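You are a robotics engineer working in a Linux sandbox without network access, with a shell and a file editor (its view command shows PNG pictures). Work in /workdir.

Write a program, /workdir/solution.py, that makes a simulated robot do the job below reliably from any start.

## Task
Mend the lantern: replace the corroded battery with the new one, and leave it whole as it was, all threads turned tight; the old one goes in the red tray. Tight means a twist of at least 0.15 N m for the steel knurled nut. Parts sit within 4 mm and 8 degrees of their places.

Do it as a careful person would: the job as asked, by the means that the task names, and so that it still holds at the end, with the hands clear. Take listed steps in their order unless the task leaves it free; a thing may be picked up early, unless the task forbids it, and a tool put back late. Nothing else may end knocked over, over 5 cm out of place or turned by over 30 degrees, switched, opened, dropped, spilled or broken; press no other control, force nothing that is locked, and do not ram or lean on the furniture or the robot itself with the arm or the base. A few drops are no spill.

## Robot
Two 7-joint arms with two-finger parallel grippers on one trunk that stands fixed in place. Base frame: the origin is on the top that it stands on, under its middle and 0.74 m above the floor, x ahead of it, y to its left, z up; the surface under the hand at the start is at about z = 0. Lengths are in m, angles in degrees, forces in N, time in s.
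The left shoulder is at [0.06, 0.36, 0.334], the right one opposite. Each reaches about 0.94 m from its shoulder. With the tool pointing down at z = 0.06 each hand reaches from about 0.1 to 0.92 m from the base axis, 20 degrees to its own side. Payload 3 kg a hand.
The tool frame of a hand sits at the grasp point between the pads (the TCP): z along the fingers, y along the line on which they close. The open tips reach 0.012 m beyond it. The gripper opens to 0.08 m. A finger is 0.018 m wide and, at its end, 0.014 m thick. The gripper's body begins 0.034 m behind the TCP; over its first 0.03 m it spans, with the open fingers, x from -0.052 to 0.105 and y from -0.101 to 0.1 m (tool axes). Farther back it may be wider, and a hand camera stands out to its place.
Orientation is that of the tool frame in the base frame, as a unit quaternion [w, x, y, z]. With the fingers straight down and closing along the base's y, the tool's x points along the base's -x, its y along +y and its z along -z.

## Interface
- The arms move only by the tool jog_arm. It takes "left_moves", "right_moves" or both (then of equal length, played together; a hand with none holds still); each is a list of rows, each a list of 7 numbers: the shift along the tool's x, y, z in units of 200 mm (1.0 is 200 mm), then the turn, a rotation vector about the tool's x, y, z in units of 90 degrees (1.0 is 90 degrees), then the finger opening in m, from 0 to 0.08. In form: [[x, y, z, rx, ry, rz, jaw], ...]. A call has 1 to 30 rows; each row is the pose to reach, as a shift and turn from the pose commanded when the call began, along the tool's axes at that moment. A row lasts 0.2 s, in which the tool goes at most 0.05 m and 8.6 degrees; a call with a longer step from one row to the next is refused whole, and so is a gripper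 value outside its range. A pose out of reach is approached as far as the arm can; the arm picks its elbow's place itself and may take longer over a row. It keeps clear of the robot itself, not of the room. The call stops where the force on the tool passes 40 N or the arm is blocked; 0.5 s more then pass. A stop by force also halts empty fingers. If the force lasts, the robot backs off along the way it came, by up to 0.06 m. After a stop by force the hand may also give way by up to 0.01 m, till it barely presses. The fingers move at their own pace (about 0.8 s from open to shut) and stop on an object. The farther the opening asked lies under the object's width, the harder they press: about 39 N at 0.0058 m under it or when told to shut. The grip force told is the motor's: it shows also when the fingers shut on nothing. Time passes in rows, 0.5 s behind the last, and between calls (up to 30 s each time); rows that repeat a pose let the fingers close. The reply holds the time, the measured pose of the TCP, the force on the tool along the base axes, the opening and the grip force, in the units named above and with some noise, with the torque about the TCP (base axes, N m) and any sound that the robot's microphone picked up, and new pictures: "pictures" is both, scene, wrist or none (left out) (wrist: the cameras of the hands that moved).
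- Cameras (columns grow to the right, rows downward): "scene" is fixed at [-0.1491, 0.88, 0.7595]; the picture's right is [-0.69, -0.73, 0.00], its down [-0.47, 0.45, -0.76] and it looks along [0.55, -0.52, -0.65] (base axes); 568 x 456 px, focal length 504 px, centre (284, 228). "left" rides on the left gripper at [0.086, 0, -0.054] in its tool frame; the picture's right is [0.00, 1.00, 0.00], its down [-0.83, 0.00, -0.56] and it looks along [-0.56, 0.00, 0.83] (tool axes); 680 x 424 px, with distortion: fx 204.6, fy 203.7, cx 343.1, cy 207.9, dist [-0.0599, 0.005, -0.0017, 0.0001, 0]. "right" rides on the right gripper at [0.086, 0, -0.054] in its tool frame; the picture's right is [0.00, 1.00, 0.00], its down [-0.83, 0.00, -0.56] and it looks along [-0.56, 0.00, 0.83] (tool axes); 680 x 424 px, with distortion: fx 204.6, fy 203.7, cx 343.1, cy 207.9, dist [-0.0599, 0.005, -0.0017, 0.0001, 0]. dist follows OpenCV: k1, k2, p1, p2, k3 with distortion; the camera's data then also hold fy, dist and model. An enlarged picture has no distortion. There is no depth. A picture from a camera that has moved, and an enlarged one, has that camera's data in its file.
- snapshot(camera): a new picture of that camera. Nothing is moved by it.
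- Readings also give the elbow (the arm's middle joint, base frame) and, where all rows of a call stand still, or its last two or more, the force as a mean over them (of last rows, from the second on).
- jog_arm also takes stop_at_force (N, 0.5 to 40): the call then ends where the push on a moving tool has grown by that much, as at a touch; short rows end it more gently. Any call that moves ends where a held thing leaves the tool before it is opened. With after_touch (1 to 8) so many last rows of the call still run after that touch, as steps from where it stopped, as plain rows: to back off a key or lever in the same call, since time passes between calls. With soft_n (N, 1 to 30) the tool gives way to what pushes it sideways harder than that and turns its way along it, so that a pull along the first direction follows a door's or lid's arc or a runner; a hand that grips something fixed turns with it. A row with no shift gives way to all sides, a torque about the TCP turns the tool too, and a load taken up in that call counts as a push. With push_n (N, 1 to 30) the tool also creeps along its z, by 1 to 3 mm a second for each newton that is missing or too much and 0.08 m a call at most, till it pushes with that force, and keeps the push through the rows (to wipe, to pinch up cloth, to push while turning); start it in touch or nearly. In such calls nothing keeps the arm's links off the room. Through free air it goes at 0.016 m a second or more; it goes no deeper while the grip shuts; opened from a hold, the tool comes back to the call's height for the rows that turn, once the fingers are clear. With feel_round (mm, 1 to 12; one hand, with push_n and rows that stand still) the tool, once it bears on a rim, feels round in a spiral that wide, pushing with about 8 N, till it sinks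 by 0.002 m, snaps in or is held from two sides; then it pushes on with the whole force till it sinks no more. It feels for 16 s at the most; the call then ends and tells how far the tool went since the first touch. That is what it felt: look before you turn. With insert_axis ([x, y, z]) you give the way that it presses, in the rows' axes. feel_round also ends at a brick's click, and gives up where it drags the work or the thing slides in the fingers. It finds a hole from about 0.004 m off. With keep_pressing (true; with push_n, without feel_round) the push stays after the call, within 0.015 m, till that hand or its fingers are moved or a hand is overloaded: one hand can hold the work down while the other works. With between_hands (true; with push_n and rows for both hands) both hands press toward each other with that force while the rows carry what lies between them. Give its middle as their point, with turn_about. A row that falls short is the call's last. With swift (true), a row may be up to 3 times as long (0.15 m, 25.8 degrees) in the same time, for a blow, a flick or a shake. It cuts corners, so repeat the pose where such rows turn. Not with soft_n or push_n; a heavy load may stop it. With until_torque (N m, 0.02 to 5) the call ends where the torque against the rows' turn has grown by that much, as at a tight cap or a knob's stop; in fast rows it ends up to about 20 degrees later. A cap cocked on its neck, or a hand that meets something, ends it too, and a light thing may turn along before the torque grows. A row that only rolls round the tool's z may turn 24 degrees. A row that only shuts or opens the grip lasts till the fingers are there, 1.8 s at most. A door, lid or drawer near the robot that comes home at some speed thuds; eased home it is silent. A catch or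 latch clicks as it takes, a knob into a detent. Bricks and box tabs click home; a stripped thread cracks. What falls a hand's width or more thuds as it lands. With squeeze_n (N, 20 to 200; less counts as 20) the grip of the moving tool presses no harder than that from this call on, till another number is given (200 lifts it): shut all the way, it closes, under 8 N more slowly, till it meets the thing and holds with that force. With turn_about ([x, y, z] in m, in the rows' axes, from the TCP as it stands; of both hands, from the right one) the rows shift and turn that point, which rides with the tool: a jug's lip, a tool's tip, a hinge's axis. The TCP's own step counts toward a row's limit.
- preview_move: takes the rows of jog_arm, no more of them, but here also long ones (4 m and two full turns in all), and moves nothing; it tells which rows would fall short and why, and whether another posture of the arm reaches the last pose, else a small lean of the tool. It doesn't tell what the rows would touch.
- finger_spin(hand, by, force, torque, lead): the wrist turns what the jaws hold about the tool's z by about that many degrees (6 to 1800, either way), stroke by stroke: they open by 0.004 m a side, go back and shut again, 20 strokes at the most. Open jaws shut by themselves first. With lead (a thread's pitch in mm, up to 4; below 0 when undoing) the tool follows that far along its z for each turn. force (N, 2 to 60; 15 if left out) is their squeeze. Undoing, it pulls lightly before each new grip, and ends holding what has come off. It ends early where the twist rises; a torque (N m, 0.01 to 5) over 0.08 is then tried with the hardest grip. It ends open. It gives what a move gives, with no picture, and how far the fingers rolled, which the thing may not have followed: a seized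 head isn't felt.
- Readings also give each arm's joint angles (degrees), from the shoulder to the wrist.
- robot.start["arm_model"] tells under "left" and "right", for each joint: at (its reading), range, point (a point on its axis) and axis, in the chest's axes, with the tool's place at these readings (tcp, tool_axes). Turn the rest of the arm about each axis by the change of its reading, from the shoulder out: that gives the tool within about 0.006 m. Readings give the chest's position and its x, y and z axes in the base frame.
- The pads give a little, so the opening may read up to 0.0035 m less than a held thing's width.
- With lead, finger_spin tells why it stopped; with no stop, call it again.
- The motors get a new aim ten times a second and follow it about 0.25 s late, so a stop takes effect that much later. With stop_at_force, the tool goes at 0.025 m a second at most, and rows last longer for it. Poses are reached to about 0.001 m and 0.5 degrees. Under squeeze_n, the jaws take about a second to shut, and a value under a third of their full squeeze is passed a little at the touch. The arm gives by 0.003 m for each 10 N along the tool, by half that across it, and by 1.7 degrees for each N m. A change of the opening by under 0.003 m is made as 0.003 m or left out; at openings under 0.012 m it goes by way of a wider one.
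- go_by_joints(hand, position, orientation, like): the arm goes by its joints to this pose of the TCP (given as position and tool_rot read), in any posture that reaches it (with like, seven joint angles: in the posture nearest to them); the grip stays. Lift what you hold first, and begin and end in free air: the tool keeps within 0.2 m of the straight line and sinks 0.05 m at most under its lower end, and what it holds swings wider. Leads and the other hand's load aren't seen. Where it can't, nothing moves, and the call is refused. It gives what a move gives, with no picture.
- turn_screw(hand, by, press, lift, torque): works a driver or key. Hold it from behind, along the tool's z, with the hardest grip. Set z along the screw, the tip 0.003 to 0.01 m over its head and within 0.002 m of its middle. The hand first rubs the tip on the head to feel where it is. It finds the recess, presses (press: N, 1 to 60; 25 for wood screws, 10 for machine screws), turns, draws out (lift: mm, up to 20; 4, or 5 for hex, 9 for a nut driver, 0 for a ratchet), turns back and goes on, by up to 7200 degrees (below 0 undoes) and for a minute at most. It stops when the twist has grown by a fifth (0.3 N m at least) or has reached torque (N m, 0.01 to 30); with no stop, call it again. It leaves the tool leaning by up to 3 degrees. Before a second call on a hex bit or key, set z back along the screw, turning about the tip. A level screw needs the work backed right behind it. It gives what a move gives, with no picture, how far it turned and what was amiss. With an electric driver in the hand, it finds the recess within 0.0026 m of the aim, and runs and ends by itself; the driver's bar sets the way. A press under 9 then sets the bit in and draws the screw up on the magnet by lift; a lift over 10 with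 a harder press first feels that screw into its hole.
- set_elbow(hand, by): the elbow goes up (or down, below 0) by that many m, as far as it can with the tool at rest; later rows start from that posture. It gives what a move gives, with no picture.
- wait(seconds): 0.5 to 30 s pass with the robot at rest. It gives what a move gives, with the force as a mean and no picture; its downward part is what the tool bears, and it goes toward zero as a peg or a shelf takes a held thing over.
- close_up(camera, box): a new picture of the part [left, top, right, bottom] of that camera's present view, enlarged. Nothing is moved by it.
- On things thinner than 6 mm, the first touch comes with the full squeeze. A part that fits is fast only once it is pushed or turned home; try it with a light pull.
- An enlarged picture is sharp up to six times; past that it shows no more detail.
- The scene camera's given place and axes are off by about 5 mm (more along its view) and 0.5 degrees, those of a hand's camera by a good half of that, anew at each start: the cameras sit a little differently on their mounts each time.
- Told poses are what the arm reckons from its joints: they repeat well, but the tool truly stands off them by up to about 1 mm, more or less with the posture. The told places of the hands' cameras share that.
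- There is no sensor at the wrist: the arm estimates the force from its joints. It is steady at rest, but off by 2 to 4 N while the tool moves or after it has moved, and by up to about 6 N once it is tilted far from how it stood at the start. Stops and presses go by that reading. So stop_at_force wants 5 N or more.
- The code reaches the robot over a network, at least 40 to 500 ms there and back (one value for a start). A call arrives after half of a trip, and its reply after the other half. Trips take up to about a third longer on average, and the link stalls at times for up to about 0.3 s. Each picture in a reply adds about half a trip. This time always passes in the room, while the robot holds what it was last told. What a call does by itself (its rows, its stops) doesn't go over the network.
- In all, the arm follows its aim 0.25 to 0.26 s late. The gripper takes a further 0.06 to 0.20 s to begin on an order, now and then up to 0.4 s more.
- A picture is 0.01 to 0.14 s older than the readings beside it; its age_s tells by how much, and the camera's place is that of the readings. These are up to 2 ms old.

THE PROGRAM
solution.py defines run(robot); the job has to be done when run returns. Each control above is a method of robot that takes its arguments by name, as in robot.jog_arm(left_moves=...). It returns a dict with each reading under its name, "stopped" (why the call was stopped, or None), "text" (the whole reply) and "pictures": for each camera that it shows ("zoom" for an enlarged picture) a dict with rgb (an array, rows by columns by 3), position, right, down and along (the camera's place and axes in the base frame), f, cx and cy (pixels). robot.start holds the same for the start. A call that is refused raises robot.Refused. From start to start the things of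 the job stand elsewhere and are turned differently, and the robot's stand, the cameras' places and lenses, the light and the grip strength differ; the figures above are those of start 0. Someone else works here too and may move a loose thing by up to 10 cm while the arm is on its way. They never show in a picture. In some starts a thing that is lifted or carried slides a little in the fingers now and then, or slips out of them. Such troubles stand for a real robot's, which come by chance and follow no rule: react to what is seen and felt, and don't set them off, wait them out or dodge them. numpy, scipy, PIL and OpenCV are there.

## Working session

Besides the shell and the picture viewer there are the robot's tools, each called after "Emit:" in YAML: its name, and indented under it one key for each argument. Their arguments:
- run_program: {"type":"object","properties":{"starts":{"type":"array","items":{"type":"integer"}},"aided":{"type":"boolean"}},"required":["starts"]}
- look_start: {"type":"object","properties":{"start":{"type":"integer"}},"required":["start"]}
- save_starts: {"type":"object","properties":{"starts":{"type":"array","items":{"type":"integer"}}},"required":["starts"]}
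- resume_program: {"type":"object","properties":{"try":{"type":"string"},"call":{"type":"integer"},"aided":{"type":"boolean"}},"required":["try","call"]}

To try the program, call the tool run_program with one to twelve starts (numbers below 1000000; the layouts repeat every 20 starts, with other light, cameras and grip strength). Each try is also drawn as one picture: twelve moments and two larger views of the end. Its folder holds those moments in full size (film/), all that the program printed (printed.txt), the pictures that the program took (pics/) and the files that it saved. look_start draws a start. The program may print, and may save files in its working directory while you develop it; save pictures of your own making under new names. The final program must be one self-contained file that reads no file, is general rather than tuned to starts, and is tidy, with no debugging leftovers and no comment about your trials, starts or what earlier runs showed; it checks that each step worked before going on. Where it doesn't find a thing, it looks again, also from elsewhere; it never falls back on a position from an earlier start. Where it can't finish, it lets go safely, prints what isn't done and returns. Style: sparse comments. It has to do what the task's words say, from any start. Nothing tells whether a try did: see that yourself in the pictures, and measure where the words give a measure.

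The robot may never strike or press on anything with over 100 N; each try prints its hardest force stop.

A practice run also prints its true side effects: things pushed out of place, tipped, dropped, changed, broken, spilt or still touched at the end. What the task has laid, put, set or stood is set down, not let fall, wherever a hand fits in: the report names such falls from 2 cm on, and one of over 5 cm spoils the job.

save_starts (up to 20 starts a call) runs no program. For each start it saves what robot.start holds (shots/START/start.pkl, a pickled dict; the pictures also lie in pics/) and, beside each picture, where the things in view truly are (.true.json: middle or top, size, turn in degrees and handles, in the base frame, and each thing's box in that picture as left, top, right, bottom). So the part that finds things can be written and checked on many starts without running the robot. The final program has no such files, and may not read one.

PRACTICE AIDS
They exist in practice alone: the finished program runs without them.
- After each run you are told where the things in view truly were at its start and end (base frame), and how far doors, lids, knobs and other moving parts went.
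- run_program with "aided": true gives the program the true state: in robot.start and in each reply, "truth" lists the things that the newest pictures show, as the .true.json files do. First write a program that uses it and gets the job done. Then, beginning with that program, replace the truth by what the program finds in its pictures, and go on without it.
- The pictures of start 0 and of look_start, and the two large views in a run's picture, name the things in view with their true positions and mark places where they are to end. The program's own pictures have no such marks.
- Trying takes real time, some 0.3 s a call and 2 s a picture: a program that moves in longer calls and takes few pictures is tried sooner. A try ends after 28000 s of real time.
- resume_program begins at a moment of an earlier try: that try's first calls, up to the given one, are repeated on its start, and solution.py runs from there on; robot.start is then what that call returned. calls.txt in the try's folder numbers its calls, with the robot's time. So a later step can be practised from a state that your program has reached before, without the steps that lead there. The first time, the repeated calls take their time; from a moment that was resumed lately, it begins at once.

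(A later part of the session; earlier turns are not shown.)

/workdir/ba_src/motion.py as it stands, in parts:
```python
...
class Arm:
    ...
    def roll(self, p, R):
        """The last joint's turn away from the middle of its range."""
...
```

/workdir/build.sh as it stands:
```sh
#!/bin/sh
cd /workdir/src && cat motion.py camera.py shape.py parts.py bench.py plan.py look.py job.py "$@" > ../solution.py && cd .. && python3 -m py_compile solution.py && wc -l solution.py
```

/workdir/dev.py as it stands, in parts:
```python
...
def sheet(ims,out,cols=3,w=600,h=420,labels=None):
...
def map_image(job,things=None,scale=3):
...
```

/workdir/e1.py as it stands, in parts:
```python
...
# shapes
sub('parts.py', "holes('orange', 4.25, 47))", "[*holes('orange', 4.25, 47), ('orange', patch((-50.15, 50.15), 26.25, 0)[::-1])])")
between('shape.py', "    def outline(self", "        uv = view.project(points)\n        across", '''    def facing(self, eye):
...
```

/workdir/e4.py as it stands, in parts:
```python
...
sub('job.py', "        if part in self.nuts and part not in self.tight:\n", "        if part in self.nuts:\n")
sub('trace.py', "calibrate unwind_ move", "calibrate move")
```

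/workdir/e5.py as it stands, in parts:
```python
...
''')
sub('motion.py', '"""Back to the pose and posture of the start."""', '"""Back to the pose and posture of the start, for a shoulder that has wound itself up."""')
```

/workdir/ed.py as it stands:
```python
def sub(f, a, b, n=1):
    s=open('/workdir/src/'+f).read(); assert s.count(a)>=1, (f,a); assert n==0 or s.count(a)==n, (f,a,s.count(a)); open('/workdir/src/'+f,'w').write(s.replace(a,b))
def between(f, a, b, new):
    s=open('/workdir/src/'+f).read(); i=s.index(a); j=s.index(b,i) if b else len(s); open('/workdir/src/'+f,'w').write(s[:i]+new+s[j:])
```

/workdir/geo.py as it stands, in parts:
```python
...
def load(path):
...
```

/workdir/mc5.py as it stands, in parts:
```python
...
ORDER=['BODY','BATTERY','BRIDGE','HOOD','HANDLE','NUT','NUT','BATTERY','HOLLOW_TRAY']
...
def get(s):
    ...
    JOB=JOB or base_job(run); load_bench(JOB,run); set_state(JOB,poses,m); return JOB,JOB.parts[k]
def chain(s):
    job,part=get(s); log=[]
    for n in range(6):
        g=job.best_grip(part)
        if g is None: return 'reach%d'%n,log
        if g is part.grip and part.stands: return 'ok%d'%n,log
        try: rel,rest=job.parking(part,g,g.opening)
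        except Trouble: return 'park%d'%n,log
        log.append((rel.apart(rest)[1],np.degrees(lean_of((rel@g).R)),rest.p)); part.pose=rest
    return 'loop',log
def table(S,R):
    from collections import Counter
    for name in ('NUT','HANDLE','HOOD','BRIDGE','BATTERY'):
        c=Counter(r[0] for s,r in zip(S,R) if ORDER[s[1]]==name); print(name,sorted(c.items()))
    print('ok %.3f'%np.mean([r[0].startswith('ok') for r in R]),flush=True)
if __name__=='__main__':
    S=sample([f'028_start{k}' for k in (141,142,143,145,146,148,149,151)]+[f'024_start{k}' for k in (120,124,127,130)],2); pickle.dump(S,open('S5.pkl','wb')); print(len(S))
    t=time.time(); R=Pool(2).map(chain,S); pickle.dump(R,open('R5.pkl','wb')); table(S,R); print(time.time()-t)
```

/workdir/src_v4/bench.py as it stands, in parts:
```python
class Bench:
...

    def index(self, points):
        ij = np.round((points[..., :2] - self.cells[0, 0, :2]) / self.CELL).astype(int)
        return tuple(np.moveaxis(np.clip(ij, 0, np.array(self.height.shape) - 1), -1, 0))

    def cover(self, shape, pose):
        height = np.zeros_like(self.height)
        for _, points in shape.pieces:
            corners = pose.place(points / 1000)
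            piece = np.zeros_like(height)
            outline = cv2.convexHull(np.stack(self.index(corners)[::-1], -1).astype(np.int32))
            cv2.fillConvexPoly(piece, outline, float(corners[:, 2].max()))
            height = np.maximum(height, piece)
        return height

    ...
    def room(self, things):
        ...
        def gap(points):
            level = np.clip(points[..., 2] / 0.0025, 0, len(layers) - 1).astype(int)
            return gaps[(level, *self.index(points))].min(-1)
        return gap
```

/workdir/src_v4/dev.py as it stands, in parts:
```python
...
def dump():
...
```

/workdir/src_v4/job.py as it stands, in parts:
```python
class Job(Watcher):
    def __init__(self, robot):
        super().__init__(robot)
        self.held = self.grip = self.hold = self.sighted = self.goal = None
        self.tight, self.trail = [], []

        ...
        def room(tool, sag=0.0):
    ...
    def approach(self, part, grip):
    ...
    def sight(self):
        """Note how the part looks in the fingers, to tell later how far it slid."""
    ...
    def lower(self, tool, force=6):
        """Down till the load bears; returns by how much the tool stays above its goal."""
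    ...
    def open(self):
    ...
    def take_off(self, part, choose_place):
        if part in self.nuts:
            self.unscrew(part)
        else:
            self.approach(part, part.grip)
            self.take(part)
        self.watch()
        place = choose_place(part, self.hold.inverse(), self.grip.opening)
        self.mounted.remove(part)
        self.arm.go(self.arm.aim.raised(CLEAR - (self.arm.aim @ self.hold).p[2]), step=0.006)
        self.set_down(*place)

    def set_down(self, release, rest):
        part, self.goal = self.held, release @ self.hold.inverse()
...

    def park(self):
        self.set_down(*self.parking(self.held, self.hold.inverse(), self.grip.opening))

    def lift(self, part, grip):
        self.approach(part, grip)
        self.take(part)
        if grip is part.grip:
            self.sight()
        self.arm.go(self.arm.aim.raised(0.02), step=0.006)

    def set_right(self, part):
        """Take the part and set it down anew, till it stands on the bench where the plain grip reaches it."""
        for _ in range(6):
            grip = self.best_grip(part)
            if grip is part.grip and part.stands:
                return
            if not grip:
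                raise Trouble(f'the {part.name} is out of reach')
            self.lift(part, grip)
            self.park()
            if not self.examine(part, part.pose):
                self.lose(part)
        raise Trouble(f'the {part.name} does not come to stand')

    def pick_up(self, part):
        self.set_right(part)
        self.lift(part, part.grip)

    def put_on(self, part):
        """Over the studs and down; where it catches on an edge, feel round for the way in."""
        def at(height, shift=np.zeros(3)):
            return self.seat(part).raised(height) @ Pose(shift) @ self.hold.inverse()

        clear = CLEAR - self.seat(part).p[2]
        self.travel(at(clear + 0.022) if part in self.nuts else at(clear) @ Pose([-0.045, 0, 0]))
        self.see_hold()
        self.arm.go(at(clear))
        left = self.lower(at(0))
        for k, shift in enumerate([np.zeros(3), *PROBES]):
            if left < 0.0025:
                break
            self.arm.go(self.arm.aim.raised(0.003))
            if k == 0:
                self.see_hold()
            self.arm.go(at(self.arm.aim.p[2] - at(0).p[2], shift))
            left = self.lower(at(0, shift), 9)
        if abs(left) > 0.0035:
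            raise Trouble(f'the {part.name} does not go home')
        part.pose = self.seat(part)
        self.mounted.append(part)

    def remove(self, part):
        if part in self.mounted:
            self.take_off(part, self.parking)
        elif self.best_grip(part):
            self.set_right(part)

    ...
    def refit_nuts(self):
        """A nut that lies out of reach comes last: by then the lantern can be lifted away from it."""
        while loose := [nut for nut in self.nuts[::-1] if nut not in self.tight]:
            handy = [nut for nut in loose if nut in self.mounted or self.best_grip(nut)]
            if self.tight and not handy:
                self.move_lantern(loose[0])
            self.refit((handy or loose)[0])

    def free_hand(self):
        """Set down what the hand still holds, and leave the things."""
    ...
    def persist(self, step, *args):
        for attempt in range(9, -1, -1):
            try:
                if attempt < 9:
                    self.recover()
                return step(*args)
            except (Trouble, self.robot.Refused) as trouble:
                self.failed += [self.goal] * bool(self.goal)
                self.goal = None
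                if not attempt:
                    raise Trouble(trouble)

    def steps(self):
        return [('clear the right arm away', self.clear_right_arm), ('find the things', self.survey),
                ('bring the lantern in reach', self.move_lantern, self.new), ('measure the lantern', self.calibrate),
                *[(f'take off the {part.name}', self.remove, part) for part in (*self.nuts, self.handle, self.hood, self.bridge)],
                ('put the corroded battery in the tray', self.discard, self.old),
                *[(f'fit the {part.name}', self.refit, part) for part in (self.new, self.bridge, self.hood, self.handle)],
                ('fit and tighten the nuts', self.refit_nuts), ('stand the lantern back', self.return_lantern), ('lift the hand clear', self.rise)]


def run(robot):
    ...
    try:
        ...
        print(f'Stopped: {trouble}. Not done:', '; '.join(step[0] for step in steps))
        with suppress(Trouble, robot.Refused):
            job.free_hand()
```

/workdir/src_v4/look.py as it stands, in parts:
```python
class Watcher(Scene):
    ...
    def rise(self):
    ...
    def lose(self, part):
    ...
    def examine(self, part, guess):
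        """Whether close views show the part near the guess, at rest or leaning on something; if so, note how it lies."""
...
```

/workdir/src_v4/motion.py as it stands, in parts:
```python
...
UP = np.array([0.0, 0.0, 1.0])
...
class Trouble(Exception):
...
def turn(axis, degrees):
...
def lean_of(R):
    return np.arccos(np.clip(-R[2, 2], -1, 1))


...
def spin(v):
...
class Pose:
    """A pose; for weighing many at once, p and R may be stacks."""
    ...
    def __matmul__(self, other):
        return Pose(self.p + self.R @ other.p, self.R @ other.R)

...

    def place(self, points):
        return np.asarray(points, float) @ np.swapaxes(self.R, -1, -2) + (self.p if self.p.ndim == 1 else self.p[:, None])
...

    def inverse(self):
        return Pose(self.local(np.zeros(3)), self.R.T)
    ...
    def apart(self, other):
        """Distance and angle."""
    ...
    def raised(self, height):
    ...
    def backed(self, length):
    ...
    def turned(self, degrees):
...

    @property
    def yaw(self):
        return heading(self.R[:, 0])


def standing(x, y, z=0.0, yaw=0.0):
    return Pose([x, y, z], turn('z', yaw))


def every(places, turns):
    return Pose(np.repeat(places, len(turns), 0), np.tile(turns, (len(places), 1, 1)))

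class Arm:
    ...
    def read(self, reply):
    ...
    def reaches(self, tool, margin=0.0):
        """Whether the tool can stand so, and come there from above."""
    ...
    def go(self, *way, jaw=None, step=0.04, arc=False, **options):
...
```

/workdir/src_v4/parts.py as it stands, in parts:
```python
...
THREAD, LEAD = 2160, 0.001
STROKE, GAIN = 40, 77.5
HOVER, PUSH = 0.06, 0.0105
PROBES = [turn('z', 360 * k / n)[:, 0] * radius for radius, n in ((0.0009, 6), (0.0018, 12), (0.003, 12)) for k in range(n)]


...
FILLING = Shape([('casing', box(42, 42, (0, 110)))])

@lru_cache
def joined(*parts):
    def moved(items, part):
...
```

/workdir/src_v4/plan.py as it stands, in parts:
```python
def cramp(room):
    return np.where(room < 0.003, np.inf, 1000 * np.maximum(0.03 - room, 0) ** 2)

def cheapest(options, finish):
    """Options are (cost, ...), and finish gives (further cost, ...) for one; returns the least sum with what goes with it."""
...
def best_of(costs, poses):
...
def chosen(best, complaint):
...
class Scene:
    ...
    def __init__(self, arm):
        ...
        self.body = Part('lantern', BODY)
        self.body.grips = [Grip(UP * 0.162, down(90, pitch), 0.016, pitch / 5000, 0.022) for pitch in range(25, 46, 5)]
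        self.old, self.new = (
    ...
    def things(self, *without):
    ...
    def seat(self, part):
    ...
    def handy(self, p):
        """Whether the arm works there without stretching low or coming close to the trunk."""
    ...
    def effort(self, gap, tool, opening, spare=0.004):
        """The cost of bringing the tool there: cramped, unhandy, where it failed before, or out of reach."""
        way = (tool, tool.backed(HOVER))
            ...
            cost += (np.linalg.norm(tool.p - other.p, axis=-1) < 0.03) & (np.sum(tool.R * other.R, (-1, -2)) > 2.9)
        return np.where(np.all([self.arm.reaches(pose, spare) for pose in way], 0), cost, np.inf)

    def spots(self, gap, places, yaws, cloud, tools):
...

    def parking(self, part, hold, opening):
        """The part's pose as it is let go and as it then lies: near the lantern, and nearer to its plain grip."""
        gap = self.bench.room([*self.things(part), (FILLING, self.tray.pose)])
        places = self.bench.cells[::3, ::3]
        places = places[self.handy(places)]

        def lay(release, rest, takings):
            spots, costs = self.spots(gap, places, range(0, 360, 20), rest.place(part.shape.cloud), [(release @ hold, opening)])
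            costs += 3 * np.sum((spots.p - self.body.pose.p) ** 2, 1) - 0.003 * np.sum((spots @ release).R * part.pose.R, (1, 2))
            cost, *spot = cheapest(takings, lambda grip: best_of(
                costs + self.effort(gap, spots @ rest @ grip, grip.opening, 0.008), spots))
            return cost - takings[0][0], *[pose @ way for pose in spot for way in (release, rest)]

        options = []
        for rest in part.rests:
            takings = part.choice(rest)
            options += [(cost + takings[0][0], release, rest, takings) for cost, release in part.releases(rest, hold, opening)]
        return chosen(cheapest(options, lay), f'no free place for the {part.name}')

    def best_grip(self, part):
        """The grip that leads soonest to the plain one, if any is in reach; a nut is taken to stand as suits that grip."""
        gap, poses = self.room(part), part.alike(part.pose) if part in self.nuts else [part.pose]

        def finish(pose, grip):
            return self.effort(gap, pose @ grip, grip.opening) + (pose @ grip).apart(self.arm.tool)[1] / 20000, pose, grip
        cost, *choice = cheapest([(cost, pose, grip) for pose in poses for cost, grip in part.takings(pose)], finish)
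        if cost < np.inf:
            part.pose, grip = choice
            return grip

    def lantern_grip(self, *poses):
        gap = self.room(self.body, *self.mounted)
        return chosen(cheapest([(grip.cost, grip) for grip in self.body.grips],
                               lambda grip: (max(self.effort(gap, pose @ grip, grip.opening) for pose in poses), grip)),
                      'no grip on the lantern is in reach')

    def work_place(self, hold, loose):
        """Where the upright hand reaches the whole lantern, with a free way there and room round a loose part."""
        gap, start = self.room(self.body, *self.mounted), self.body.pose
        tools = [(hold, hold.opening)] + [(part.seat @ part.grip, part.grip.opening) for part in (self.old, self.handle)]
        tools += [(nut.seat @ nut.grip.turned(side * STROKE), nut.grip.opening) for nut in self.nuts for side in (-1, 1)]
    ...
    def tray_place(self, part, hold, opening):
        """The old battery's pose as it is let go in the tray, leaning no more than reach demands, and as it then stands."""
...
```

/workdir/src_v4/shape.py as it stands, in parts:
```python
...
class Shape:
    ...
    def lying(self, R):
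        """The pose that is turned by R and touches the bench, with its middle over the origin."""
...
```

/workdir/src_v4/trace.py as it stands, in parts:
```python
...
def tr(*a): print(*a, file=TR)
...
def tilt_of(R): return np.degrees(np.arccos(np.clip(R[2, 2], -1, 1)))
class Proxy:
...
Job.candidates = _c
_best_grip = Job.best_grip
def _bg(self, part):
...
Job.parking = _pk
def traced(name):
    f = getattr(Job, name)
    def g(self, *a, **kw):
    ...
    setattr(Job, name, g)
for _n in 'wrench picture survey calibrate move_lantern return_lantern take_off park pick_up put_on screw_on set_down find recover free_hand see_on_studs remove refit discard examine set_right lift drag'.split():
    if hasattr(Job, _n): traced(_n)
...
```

```bash
cd /workdir && cat > e6.py <<'E'
from ed import *
sub('motion.py',"np.clip(-R[2, 2], -1, 1)","np.clip(-R[..., 2, 2], -1, 1)")
sub('motion.py',"        return Pose(self.p + self.R @ other.p, self.R @ other.R)","        return Pose(self.p + (self.R @ other.p[..., None])[..., 0], self.R @ other.R)")
between('motion.py',"    def place(self, points)","    def inverse",'''    @property
    def origin(self):
        return self.p if self.p.ndim == 1 else self.p[:, None]

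    def place(self, points):
        return np.asarray(points, float) @ np.swapaxes(self.R, -1, -2) + self.origin

    def local(self, points):
        return (np.asarray(points, float) - self.origin) @ self.R

''')
between('parts.py','@lru_cache\ndef hand_points',None,'''def plates(*items):
    """Points on level plates, each given by its centre, half sizes and height."""
    spaced = [[np.linspace(c - h, c + h, int(h / 0.011) + 2) for c, h in zip(centre, half)] + [[z]] for centre, half, z in items]
    return np.vstack([np.stack(np.meshgrid(*axes), -1).reshape(-1, 3) for axes in spaced])


FINGER = plates(((0, 0.007), (0.009, 0.007), 0.012), ((0, 0.017), (0.009, 0.009), -0.01))
PALM = plates(((0, 0), (0.027, 0.103), -0.035), ((-0.04, 0), (0.012, 0.018), -0.044), ((0.083, 0), (0.023, 0.02), -0.053),
              ((0.11, 0), (0.008, 0.02), -0.088), *[((-0.04, 0.04), (0.03, 0.03), z) for z in (-0.118, -0.138)],
              *[((0, 0), (half, half), z) for half, z in ((0.045, -0.09), (0.045, -0.12), (0.06, -0.16), (0.06, -0.2), (0.07, -0.24))])
HAND = np.vstack([FINGER, FINGER * [1, -1, 1], PALM])
OPENS = np.outer(np.repeat([0.5, -0.5, 0], [len(FINGER), len(FINGER), len(PALM)]), [0, 1, 0])


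def hand_points(opening):
    """The hand's underside in the tool frame."""
    return HAND + np.multiply.outer(opening, OPENS)


def strain(tool, opening):
    """The cost of a leaning hand; without bound where it would meet the bench."""
    lean, lowest = lean_of(tool.R), tool.place(hand_points(opening))[..., 2].min(-1)
    return np.where((lean < 1.1) & (lowest > 0.002), 0.3 * lean ** 2 + 2 * lean ** 4, np.inf)


def between_fingers(shape, tool):
    """How far the shape reaches up between the fingers, and how wide it is there."""
    across, aside, deep = np.moveaxis(tool.local(shape.cloud), -1, 0)
    return -deep.min(-1), 2 * np.max(np.abs(aside) * (np.abs(across) < 0.014) * (deep < 0.016), -1)


class Grip(Pose):
    """The tool's pose on a part, the width between the pads there, and the cost of so poor a hold; or a stack of grips."""

    def __init__(self, p, R, width, cost=0.0, play=0.012):
        super().__init__(p, R)
        self.fields = [self.p, R, *np.broadcast_arrays(width, cost, play, self.p[..., 0])[:3]]
        self.width, self.cost, play = self.fields[2:]
        self.opening = self.width + play

    def __getitem__(self, index):
        return Grip(*[field[index] for field in self.fields])

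    def skewed(self, shape, pose, skew):
        """Turned about the upright and opened wider: as the fingers shut, they turn the part after them."""
        tool = pose.inverse() @ (pose @ self).turned(skew)
        return Grip(tool.p, tool.R, np.maximum(between_fingers(shape, tool)[1], self.width), play=0.008)


def foremost(costs, grips, count):
    """The indices of the cheapest grips, one for each direction."""
    order = np.argsort(costs)[:np.sum(costs < np.inf)]
    return order[np.sort(np.unique(grips.R[order].round(3) + 0, axis=0, return_index=True)[1])[:count]]


def pinches(shape, axis, width, middle, span):
    """Grips from all round that close along the axis: on the middle, and moved by up to span (mm)."""
    y = np.eye(3)['xyz'.index(axis)]
    ways = [turn(axis, angle) @ np.roll(y, 1) for angle in range(0, 360, 10)]
    offsets = list(product(*[np.unique(np.linspace(-half, half, 5 if half > 29 else 3)) for half in span]))
    on = every(np.add(middle, offsets) / 1000, [np.column_stack([np.cross(side, z), side, z]) for z in ways for side in (y, -y)])
    for back in (-0.008, 0.0, 0.004, 0.008):
        cost = np.linalg.norm(on.p - shape.middle, axis=1) + 1500 * (back + 0.008) ** 2
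        grips = Grip(on.backed(back).p, on.R, width / 1000, cost)
        deep, wide = between_fingers(shape, grips)
        yield grips[(deep < 0.027) & (wide < grips.width + 0.004)]


class Part:
    """seat: its pose on the lantern; grip: the plain one, which mounts it; rests: the ways it lies, upright first."""

    def __init__(self, name, shape, period=360, seat=(0.0, 0.0), grip=None, rests=(), pinch=()):
        self.name, self.shape, self.period, self.grip, self.pinch = name, shape, period, grip, pinch
        self.seat = standing(seat[0], 0, seat[1])
        self.rests = [shape.lying(turn('zy', angles)) for angles in ((0, 0), *rests)]
        self.pose, self.slack = None, 0.0

    @property
    def middle(self):
        return self.pose.place(self.shape.middle)

    @property
    def stands(self):
        return self.pose.R[2, 2] > 0.999 and self.pose.p[2] < 0.006

    @property
    def proud(self):
        """How far above its seat a nut stands, slack degrees from tight."""
        return np.clip(self.slack, 0, THREAD) / 360 * LEAD

    @cached_property
    def grips(self):
        stacks = [self.grip[None], *[grips for way in self.pinch for grips in pinches(self.shape, *way)]]
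        return Grip(*map(np.concatenate, zip(*[grips.fields for grips in stacks])))

    def alike(self, pose):
        return [pose @ standing(0, 0, 0, yaw) for yaw in range(0, 360, self.period)]

    def releases(self, rest, hold, opening):
        """The ways to set it down at rest, as cost and pose: level, or tipped no farther than it will fall back."""
        R = rest.R @ hold.R
        axis, poses = np.cross(UP, R[..., 2]) / (np.sin(lean_of(R))[..., None] + 1e-6), []
        for tip in np.radians(np.arange(0, 51, 10)):
            tipped = spin(axis * tip) @ rest.R
            pivot = self.shape.corners[np.argmin(tipped[..., 2, :] @ self.shape.corners.T, -1)]
            poses.append(Pose(rest.place(pivot) * [1, 1, 0], tipped) @ Pose(-pivot))
        rising = np.cumprod(np.diff([(pose @ Pose(self.shape.middle)).p[..., 2] for pose in poses], axis=0) > 0, 0)
        rising[0], on_finger = 1, 1.5 * R[..., 2, 1] ** 2
        return [(np.where(rising[k], strain(pose @ hold, opening) + on_finger + 0.3 * k, np.inf), pose)
                for k, pose in enumerate(poses[:-1])]

    def taking(self, pose):
        return strain(pose @ self.grips, self.grips.opening) + self.grips.cost

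    @cached_property
    def to_go(self):
        """For each grip, the cost of setting down and taking anew till the plain grip is reached."""
        take = np.array([self.taking(rest) for rest in self.rests])
        leave = np.min([[cost for cost, _ in self.releases(rest, self.grips, self.grips.opening)] for rest in self.rests], 1)
        to_go = np.array([0] + [np.inf] * (take.shape[1] - 1))
        for _ in range(4):
            to_go[1:] = np.min(leave + REGRASP + np.min(take + to_go, 1)[:, None], 0)[1:]
        return to_go

    @cached_property
    def takings(self):
        """For each rest, cost and grip of the best ways to take it up."""
        costs = [self.taking(rest) + self.to_go for rest in self.rests]
        return [[(cost[k], self.grips[k]) for k in foremost(cost, self.grips, 40)] for cost in costs]
''')
sub('parts.py',"HOVER, PUSH = 0.06, 0.0105\n","HOVER, PUSH = 0.06, 0.0105\nREGRASP, OPEN = 3, 0\n")
sub('plan.py',"    return np.where(room < 0.003, np.inf, 1000 * np.maximum(0.03 - room, 0) ** 2)",
"    return np.where(room < 0.002, np.inf, 1000 * np.maximum(0.03 - room, 0) ** 2 + 5 * (room < 0.003))")
sub('plan.py',"        self.body.grips = [Grip(","        self.carrying = [Grip(")
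sub('plan.py',"for grip in self.body.grips]","for grip in self.carrying]")
between('plan.py','    def parking(','    def lantern_grip','''    def parking(self, part, hold, opening):
        """A cost, and the part's pose as it is let go and as it then lies: in the open, and nearer to its plain grip."""
        gap = self.bench.room([*self.things(part), (FILLING, self.tray.pose)])
        places = self.bench.cells[::3, ::3]
        places = places[self.handy(places)]

        def lay(release, rest, takings):
            spots, costs = self.spots(gap, places, range(0, 360, 20), rest.place(part.shape.cloud), [(release @ hold, opening)])
            costs += 3 * np.sum((spots.p - self.body.pose.p) ** 2, 1) - 0.003 * np.sum((spots @ release).R * part.pose.R, (1, 2))
            costs += OPEN * np.maximum(0.13 - gap(spots.raised(0.07).origin), 0) ** 2
            cost, *spot = cheapest(takings, lambda grip: best_of(
                costs + self.effort(gap, spots @ rest @ grip, grip.opening, 0.008), spots))
            return cost - takings[0][0], [pose @ way for pose in spot for way in (release, rest)]
        return cheapest([(cost + takings[0][0], release, rest, takings) for rest, takings in zip(part.rests, part.takings)
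                         for cost, release in part.releases(rest, hold, opening)], lay)

    def free_place(self, part, hold, opening):
        return chosen(self.parking(part, hold, opening), f'no free place for the {part.name}')

    def in_reach(self, part):
        """The best ways to lay hold of a part: cost, pose, grip, and the index of a grip that lifts it.

        A nut is taken to stand as suits the grip. A skewed grip only turns the part.
        """
        gap, options = self.room(part), []
        for skew in (0, 15, -15, 30, -30):
            for pose in part.alike(part.pose) if part in self.nuts else [part.pose]:
                costs = part.taking(pose) + part.to_go + (REGRASP + abs(skew) / 30) * bool(skew)
                grips = part.grips.skewed(part.shape, pose, skew) if skew else part.grips
                usable = (costs < np.inf) & (grips.opening < 0.08)
                tools = pose @ grips[usable]
                costs[usable] += self.effort(gap, tools, grips.opening[usable]) - np.sum(tools.R * self.arm.tool.R, (1, 2)) / 400
                options += [(costs[k], pose, grips[k], None if skew else k) for k in foremost(np.where(usable, costs, np.inf), grips, 8)]
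            options = sorted(options, key=itemgetter(0))[:8]
            if options and options[0][0] < REGRASP:
                break
        return options

    def next_grip(self, part):
        """The grip that leads soonest to the plain one, and where it is to set the part down, if anywhere."""
        def finish(pose, grip, k):
            if k is None or k == 0 and part.stands:
                return 0.0, pose, grip if k is None else part.grip, None
            cost, *place = self.parking(part, grip, grip.opening)
            return max(cost + REGRASP - part.to_go[k], 0), pose, grip, *place
        part.pose, grip, place = chosen(cheapest(self.in_reach(part), finish), f'the {part.name} is out of reach')
        return grip, place

''')
sub('job.py',"self.held = self.grip = self.hold = self.sighted = self.goal = None","self.held = self.grip = self.hold = self.sighted = self.goal = self.place = None")
sub('job.py',"        place = choose_place(","        self.place = choose_place(")
sub('job.py',"        self.set_down(*place)\n\n    def set_down","        self.set_down(*self.place)\n\n    def set_down")
between('job.py','    def park(self)','    def put_on','''    def park(self):
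        with suppress(Trouble):
            self.place = self.free_place(self.held, self.hold.inverse(), self.grip.opening)
        self.set_down(*self.place)

    def lift(self, part, grip):
        self.approach(part, grip)
        self.take(part)
        self.place = part.pose, part.pose
        if grip is part.grip:
            self.sight()
        self.arm.go(self.arm.aim.raised(0.02), step=0.006)

    def square_up(self, part, grip):
        self.approach(part, grip)
        self.arm.grip(0.0)
        self.open()
        self.arm.go(self.arm.aim.backed(HOVER), step=0.02)

    def set_right(self, part):
        """Turn the part or set it down anew, till it stands on the bench where the plain grip reaches it."""
        for _ in range(8):
            grip, place = self.next_grip(part)
            if grip is part.grip:
                return
            if place:
                self.lift(part, grip)
                self.set_down(*place)
            else:
                self.square_up(part, grip)
            if not self.examine(part, part.pose):
                self.lose(part)
        raise Trouble(f'the {part.name} does not come to stand')

    def pick_up(self, part):
        self.set_right(part)
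        self.lift(part, part.grip)

''')
sub('job.py',"self.take_off(part, self.parking)\n        elif self.best_grip(part):","self.take_off(part, self.free_place)\n        elif self.in_reach(part):")
sub('job.py',"nut in self.mounted or self.best_grip(nut)]","nut in self.mounted or self.in_reach(nut)]")
sub('job.py',"    def steps(self):",'''    def give_up(self):
        """Leave nothing in the hand: what finds no place goes down where it is."""
        with suppress(Trouble, self.robot.Refused):
            self.free_hand()
        with suppress(Trouble, self.robot.Refused):
            if self.held:
                self.lower(Pose(self.arm.aim.p * [1, 1, 0], self.arm.aim.R))
        with suppress(Trouble, self.robot.Refused):
            self.held = None
            self.free_hand()
            self.rise()

    def steps(self):''')
sub('job.py',"""        with suppress(Trouble, robot.Refused):
            job.free_hand()
""","        job.give_up()\n")
between('trace.py','_best_grip = ','def traced','''_next_grip = Job.next_grip
def _bg(self, part):
    t = time.process_time(); g, place = _next_grip(self, part)
    tool = part.pose @ g
    tr('    grip', 'plain' if g is part.grip else 'regrasp' if place else 'skew', (g.p * 1000).round(), 'w %.4f' % g.width, 'lean %.0f' % (180 - tilt_of(tool.R)), 'effort %.2f' % self.effort(self.room(part), tool, g.opening), '%.1fs' % (time.process_time() - t))
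    if place: note_place(self, part, *place, g, g.opening, t)
    return g, place
Job.next_grip = _bg
def note_place(self, part, rel, rest, hold, opening, t):
    tool = rel @ hold
    tr('    parking', rest.p, 'rest', int(np.argmax([r.R[2] @ rest.R[2] for r in part.rests])), 'tip %.0f' % rel.apart(rest)[1], 'lean %.0f' % (180 - tilt_of(tool.R)), 'cz %.1f' % (rest @ hold).R[2, 1], 'effort %.2f' % self.effort(self.room(part), tool, opening), '%.1fs' % (time.process_time() - t))
_parking = Job.free_place
def _pk(self, part, hold, opening):
    t = time.process_time(); place = _parking(self, part, hold, opening); note_place(self, part, *place, hold, opening, t)
    return place
Job.free_place = _pk
''')
sub('trace.py','set_right lift drag','set_right lift square_up give_up')
E
python3 e6.py && python3 - <<'E'
import re
s=open('/workdir/mc5.py').read()
i=s.index('def chain'); j=s.index('def table')
s=s[:i]+'''def chain(s):
    job,part=get(s); log=[]
    for n in range(8):
        t=time.process_time()
        try: g,place=job.next_grip(part)
        except Trouble: return ('park%d' if job.in_reach(part) else 'reach%d')%n,log
        t=time.process_time()-t
        if g is part.grip: return 'ok%d'%n,log
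        if place:
            rel,rest=place; log.append(('re',rel.apart(rest)[1],np.degrees(lean_of((rel@g).R)),rest.p,t,float(job.effort(job.room(part),part.pose@g,g.opening)))); part.pose=rest
        else:
            tool=part.pose@g; y=tool.R[:,1]
            sk=min((0,15,-15,30,-30),key=lambda k:-max(np.abs((turn('z',k)@part.pose.R).T@y))if part not in job.nuts or abs((part.pose.R.T@y)[2])>0.7 else abs((turn('z',k)@part.pose.R)[:,2]@y))
            c=Pose(tool.p); log.append(('sk',sk,0,tool.p,t,float(job.effort(job.room(part),tool,g.opening)))); part.pose=c.turned(sk)@c.inverse()@part.pose
    return 'loop',log
'''+s[j:]
i=s.index("if __name__")
s=s[:i]+'''if __name__=='__main__':
    S=pickle.load(open('S5.pkl','rb'))
    t=time.time(); R=Pool(2).map(chain,S); pickle.dump(R,open('R5b.pkl','wb')); table(S,R); print(time.time()-t,'max cpu',max(l[4] for r in R for l in r[1]))
'''
open('/workdir/mc5.py','w').write(s)
E
cat > t18.py <<'E'
from mc5 import *
S=pickle.load(open('S5.pkl','rb')); job,part=get(S[0])
for p in job.parts[1:8]:
    t=time.time(); print(p.name,len(p.grips.p),np.isfinite(p.to_go).sum(),[round(float(x[0][0]),1) for x in p.takings],time.time()-t)
for s in S[:8]: print(ORDER[s[1]],chain(s))
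E
export OMP_NUM_THREADS=1 OPENBLAS_NUM_THREADS=1; python3 t18.py
```

```text
corroded battery 2289 1908 [0.0, 4.6, 4.6, 9.0] 1.5054244995117188
contact bridge 3953 3002 [0.0, 4.4, 9.6, 9.8] 2.3699448108673096
hood 2093 2001 [0.0, 4.4, 7.2, 9.0] 1.1981937885284424
handle 829 801 [0.0, 7.0, 4.8, 4.8, 10.2] 0.47341299057006836
nut 1153 303 [0.0, 4.8, 9.6] 0.3955247402191162
nut 1153 303 [0.0, 4.8, 9.6] 0.39623141288757324
new battery 2289 1908 [0.0, 4.6, 4.6, 9.0] 1.1121835708618164
NUT ('ok1', [('re', np.float64(0.0), np.float64(9.999999999999975), array([0.4649, 0.65  , 0.    ]), 4.423450108999999, 0.006249997764825821)])
NUT ('ok3', [('re', np.float64(0.0), np.float64(9.999999999999975), array([0.4649, 0.635 , 0.014 ]), 18.864705784, 1.3062500059604645), ('re', np.float64(19.9999769060159), np.float64(40.00002309398412), array([0.3864, 0.1789, 0.0106]), 9.970234809000004, 0.05648276209831238), ('re', np.float64(39.999957432934394), np.float64(30.00004256706561), array([0.4649, 0.635 , 0.    ]), 3.6724606179999952, 0.5062499642372131)])
NUT ('ok2', [('re', np.float64(0.0), np.float64(0.0), array([0.3137, 0.1769, 0.0106]), 12.592987230000006, 0.5062499642372131), ('re', np.float64(29.99996535902385), np.float64(30.00003464097617), array([0.3149, 0.17  , 0.    ]), 6.7178260330000015, 0.0)])
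NUT ('ok1', [('re', np.float64(39.99995743293439), np.float64(30.000042567065634), array([0.3149, 0.17  , 0.    ]), 3.401260172999997, 0.3062500059604645)])
HANDLE ('ok1', [('re', np.float64(39.99995938297676), np.float64(40.000040617023245), array([0.3449, 0.2   , 0.    ]), 0.8663963280000075, 0.05625000223517418)])
HANDLE ('ok0', [])
HOOD ('ok1', [('re', np.float64(39.999960000040005), np.float64(50.00003999995999), array([0.4499, 0.575 , 0.    ]), 0.6244280950000132, 0.5062499642372131)])
HOOD ('reach0', [])
```

```bash
cd /workdir && cat > t18.py <<'E'
from mc5 import *
import cProfile,pstats
S=pickle.load(open('S5.pkl','rb')); job,part=get(S[1]); part.takings
cProfile.run('chain(S[1])','/tmp/p'); pstats.Stats('/tmp/p').sort_stats('tottime').print_stats(9); print(len(HAND))
E
export OMP_NUM_THREADS=1 OPENBLAS_NUM_THREADS=1; python3 t18.py | cut -c1-150 | grep -v "^$"
```

```text
Sun Jan  3 16:26:13 2027    /tmp/p
         342821 function calls (342782 primitive calls) in 28.107 seconds
   Ordered by: internal time
   List reduced from 227 to 9 due to restriction <9>
   ncalls  tottime  percall  cumtime  percall filename:lineno(function)
     2827    6.766    0.002    6.801    0.002 <string>:69(place)
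      819    5.238    0.006   14.864    0.018 <string>:42(gap)
     1358    3.825    0.003    8.451    0.006 <string>:19(index)
     7580    1.554    0.000    1.554    0.000 {method 'astype' of 'numpy.ndarray' objects}
     7497    1.412    0.000    1.412    0.000 {method 'reduce' of 'numpy.ufunc' objects}
     1646    1.309    0.001    1.309    0.001 {method 'round' of 'numpy.ndarray' objects}
      744    1.238    0.002    5.316    0.007 <string>:142(underside)
     1242    0.802    0.001    1.496    0.001 <string>:70(hand_points)
353
```

```bash
cd /workdir && cat > e7.py <<'E'
from ed import *
between('bench.py',"    def index(self, points):","    def cover",'''    def index(self, points):
        return tuple(np.clip((points[..., k] - self.cells[0, 0, k]) / self.CELL + 0.5, 0, size - 1).astype(np.int32)
                     for k, size in enumerate(self.height.shape))

''')
sub('bench.py',"""            level = np.clip(points[..., 2] / 0.0025, 0, len(layers) - 1).astype(int)
            return gaps[(level, *self.index(points))].min(-1)
""","""            level, (i, j) = np.clip(points[..., 2] / 0.0025, 0, len(layers) - 1).astype(np.int32), self.index(points)
            return gaps.take((level * gaps.shape[1] + i) * gaps.shape[2] + j).min(-1)
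""")
sub('plan.py',"""            costs += OPEN * np.maximum(0.13 - gap(spots.raised(0.07).origin), 0) ** 2
""","""            costs += OPEN * np.maximum(0.13 - gap(spots.raised(0.07).origin), 0) ** 2
            spots, costs = spots[costs.argsort()[:1200]], np.sort(costs)[:1200]
""")
E
python3 e7.py; export OMP_NUM_THREADS=1 OPENBLAS_NUM_THREADS=1; python3 t18.py | cut -c1-150 | grep -v "^$"
```

```text
Sun Jan  3 17:49:41 2027    /tmp/p
         315347 function calls (315308 primitive calls) in 20.396 seconds
   Ordered by: internal time
   List reduced from 225 to 9 due to restriction <9>
   ncalls  tottime  percall  cumtime  percall filename:lineno(function)
     2827    7.320    0.003    7.354    0.003 <string>:69(place)
     4074    2.205    0.001    3.437    0.001 <string>:20(<genexpr>)
      819    1.405    0.002    6.839    0.008 <string>:42(gap)
      744    1.223    0.002    6.075    0.008 <string>:142(underside)
      819    1.122    0.001    1.122    0.001 {method 'take' of 'numpy.ndarray' objects}
     7497    1.024    0.000    1.024    0.000 {method 'reduce' of 'numpy.ufunc' objects}
     8938    0.753    0.000    0.753    0.000 {method 'astype' of 'numpy.ndarray' objects}
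     1242    0.688    0.001    1.337    0.001 <string>:70(hand_points)
353
```

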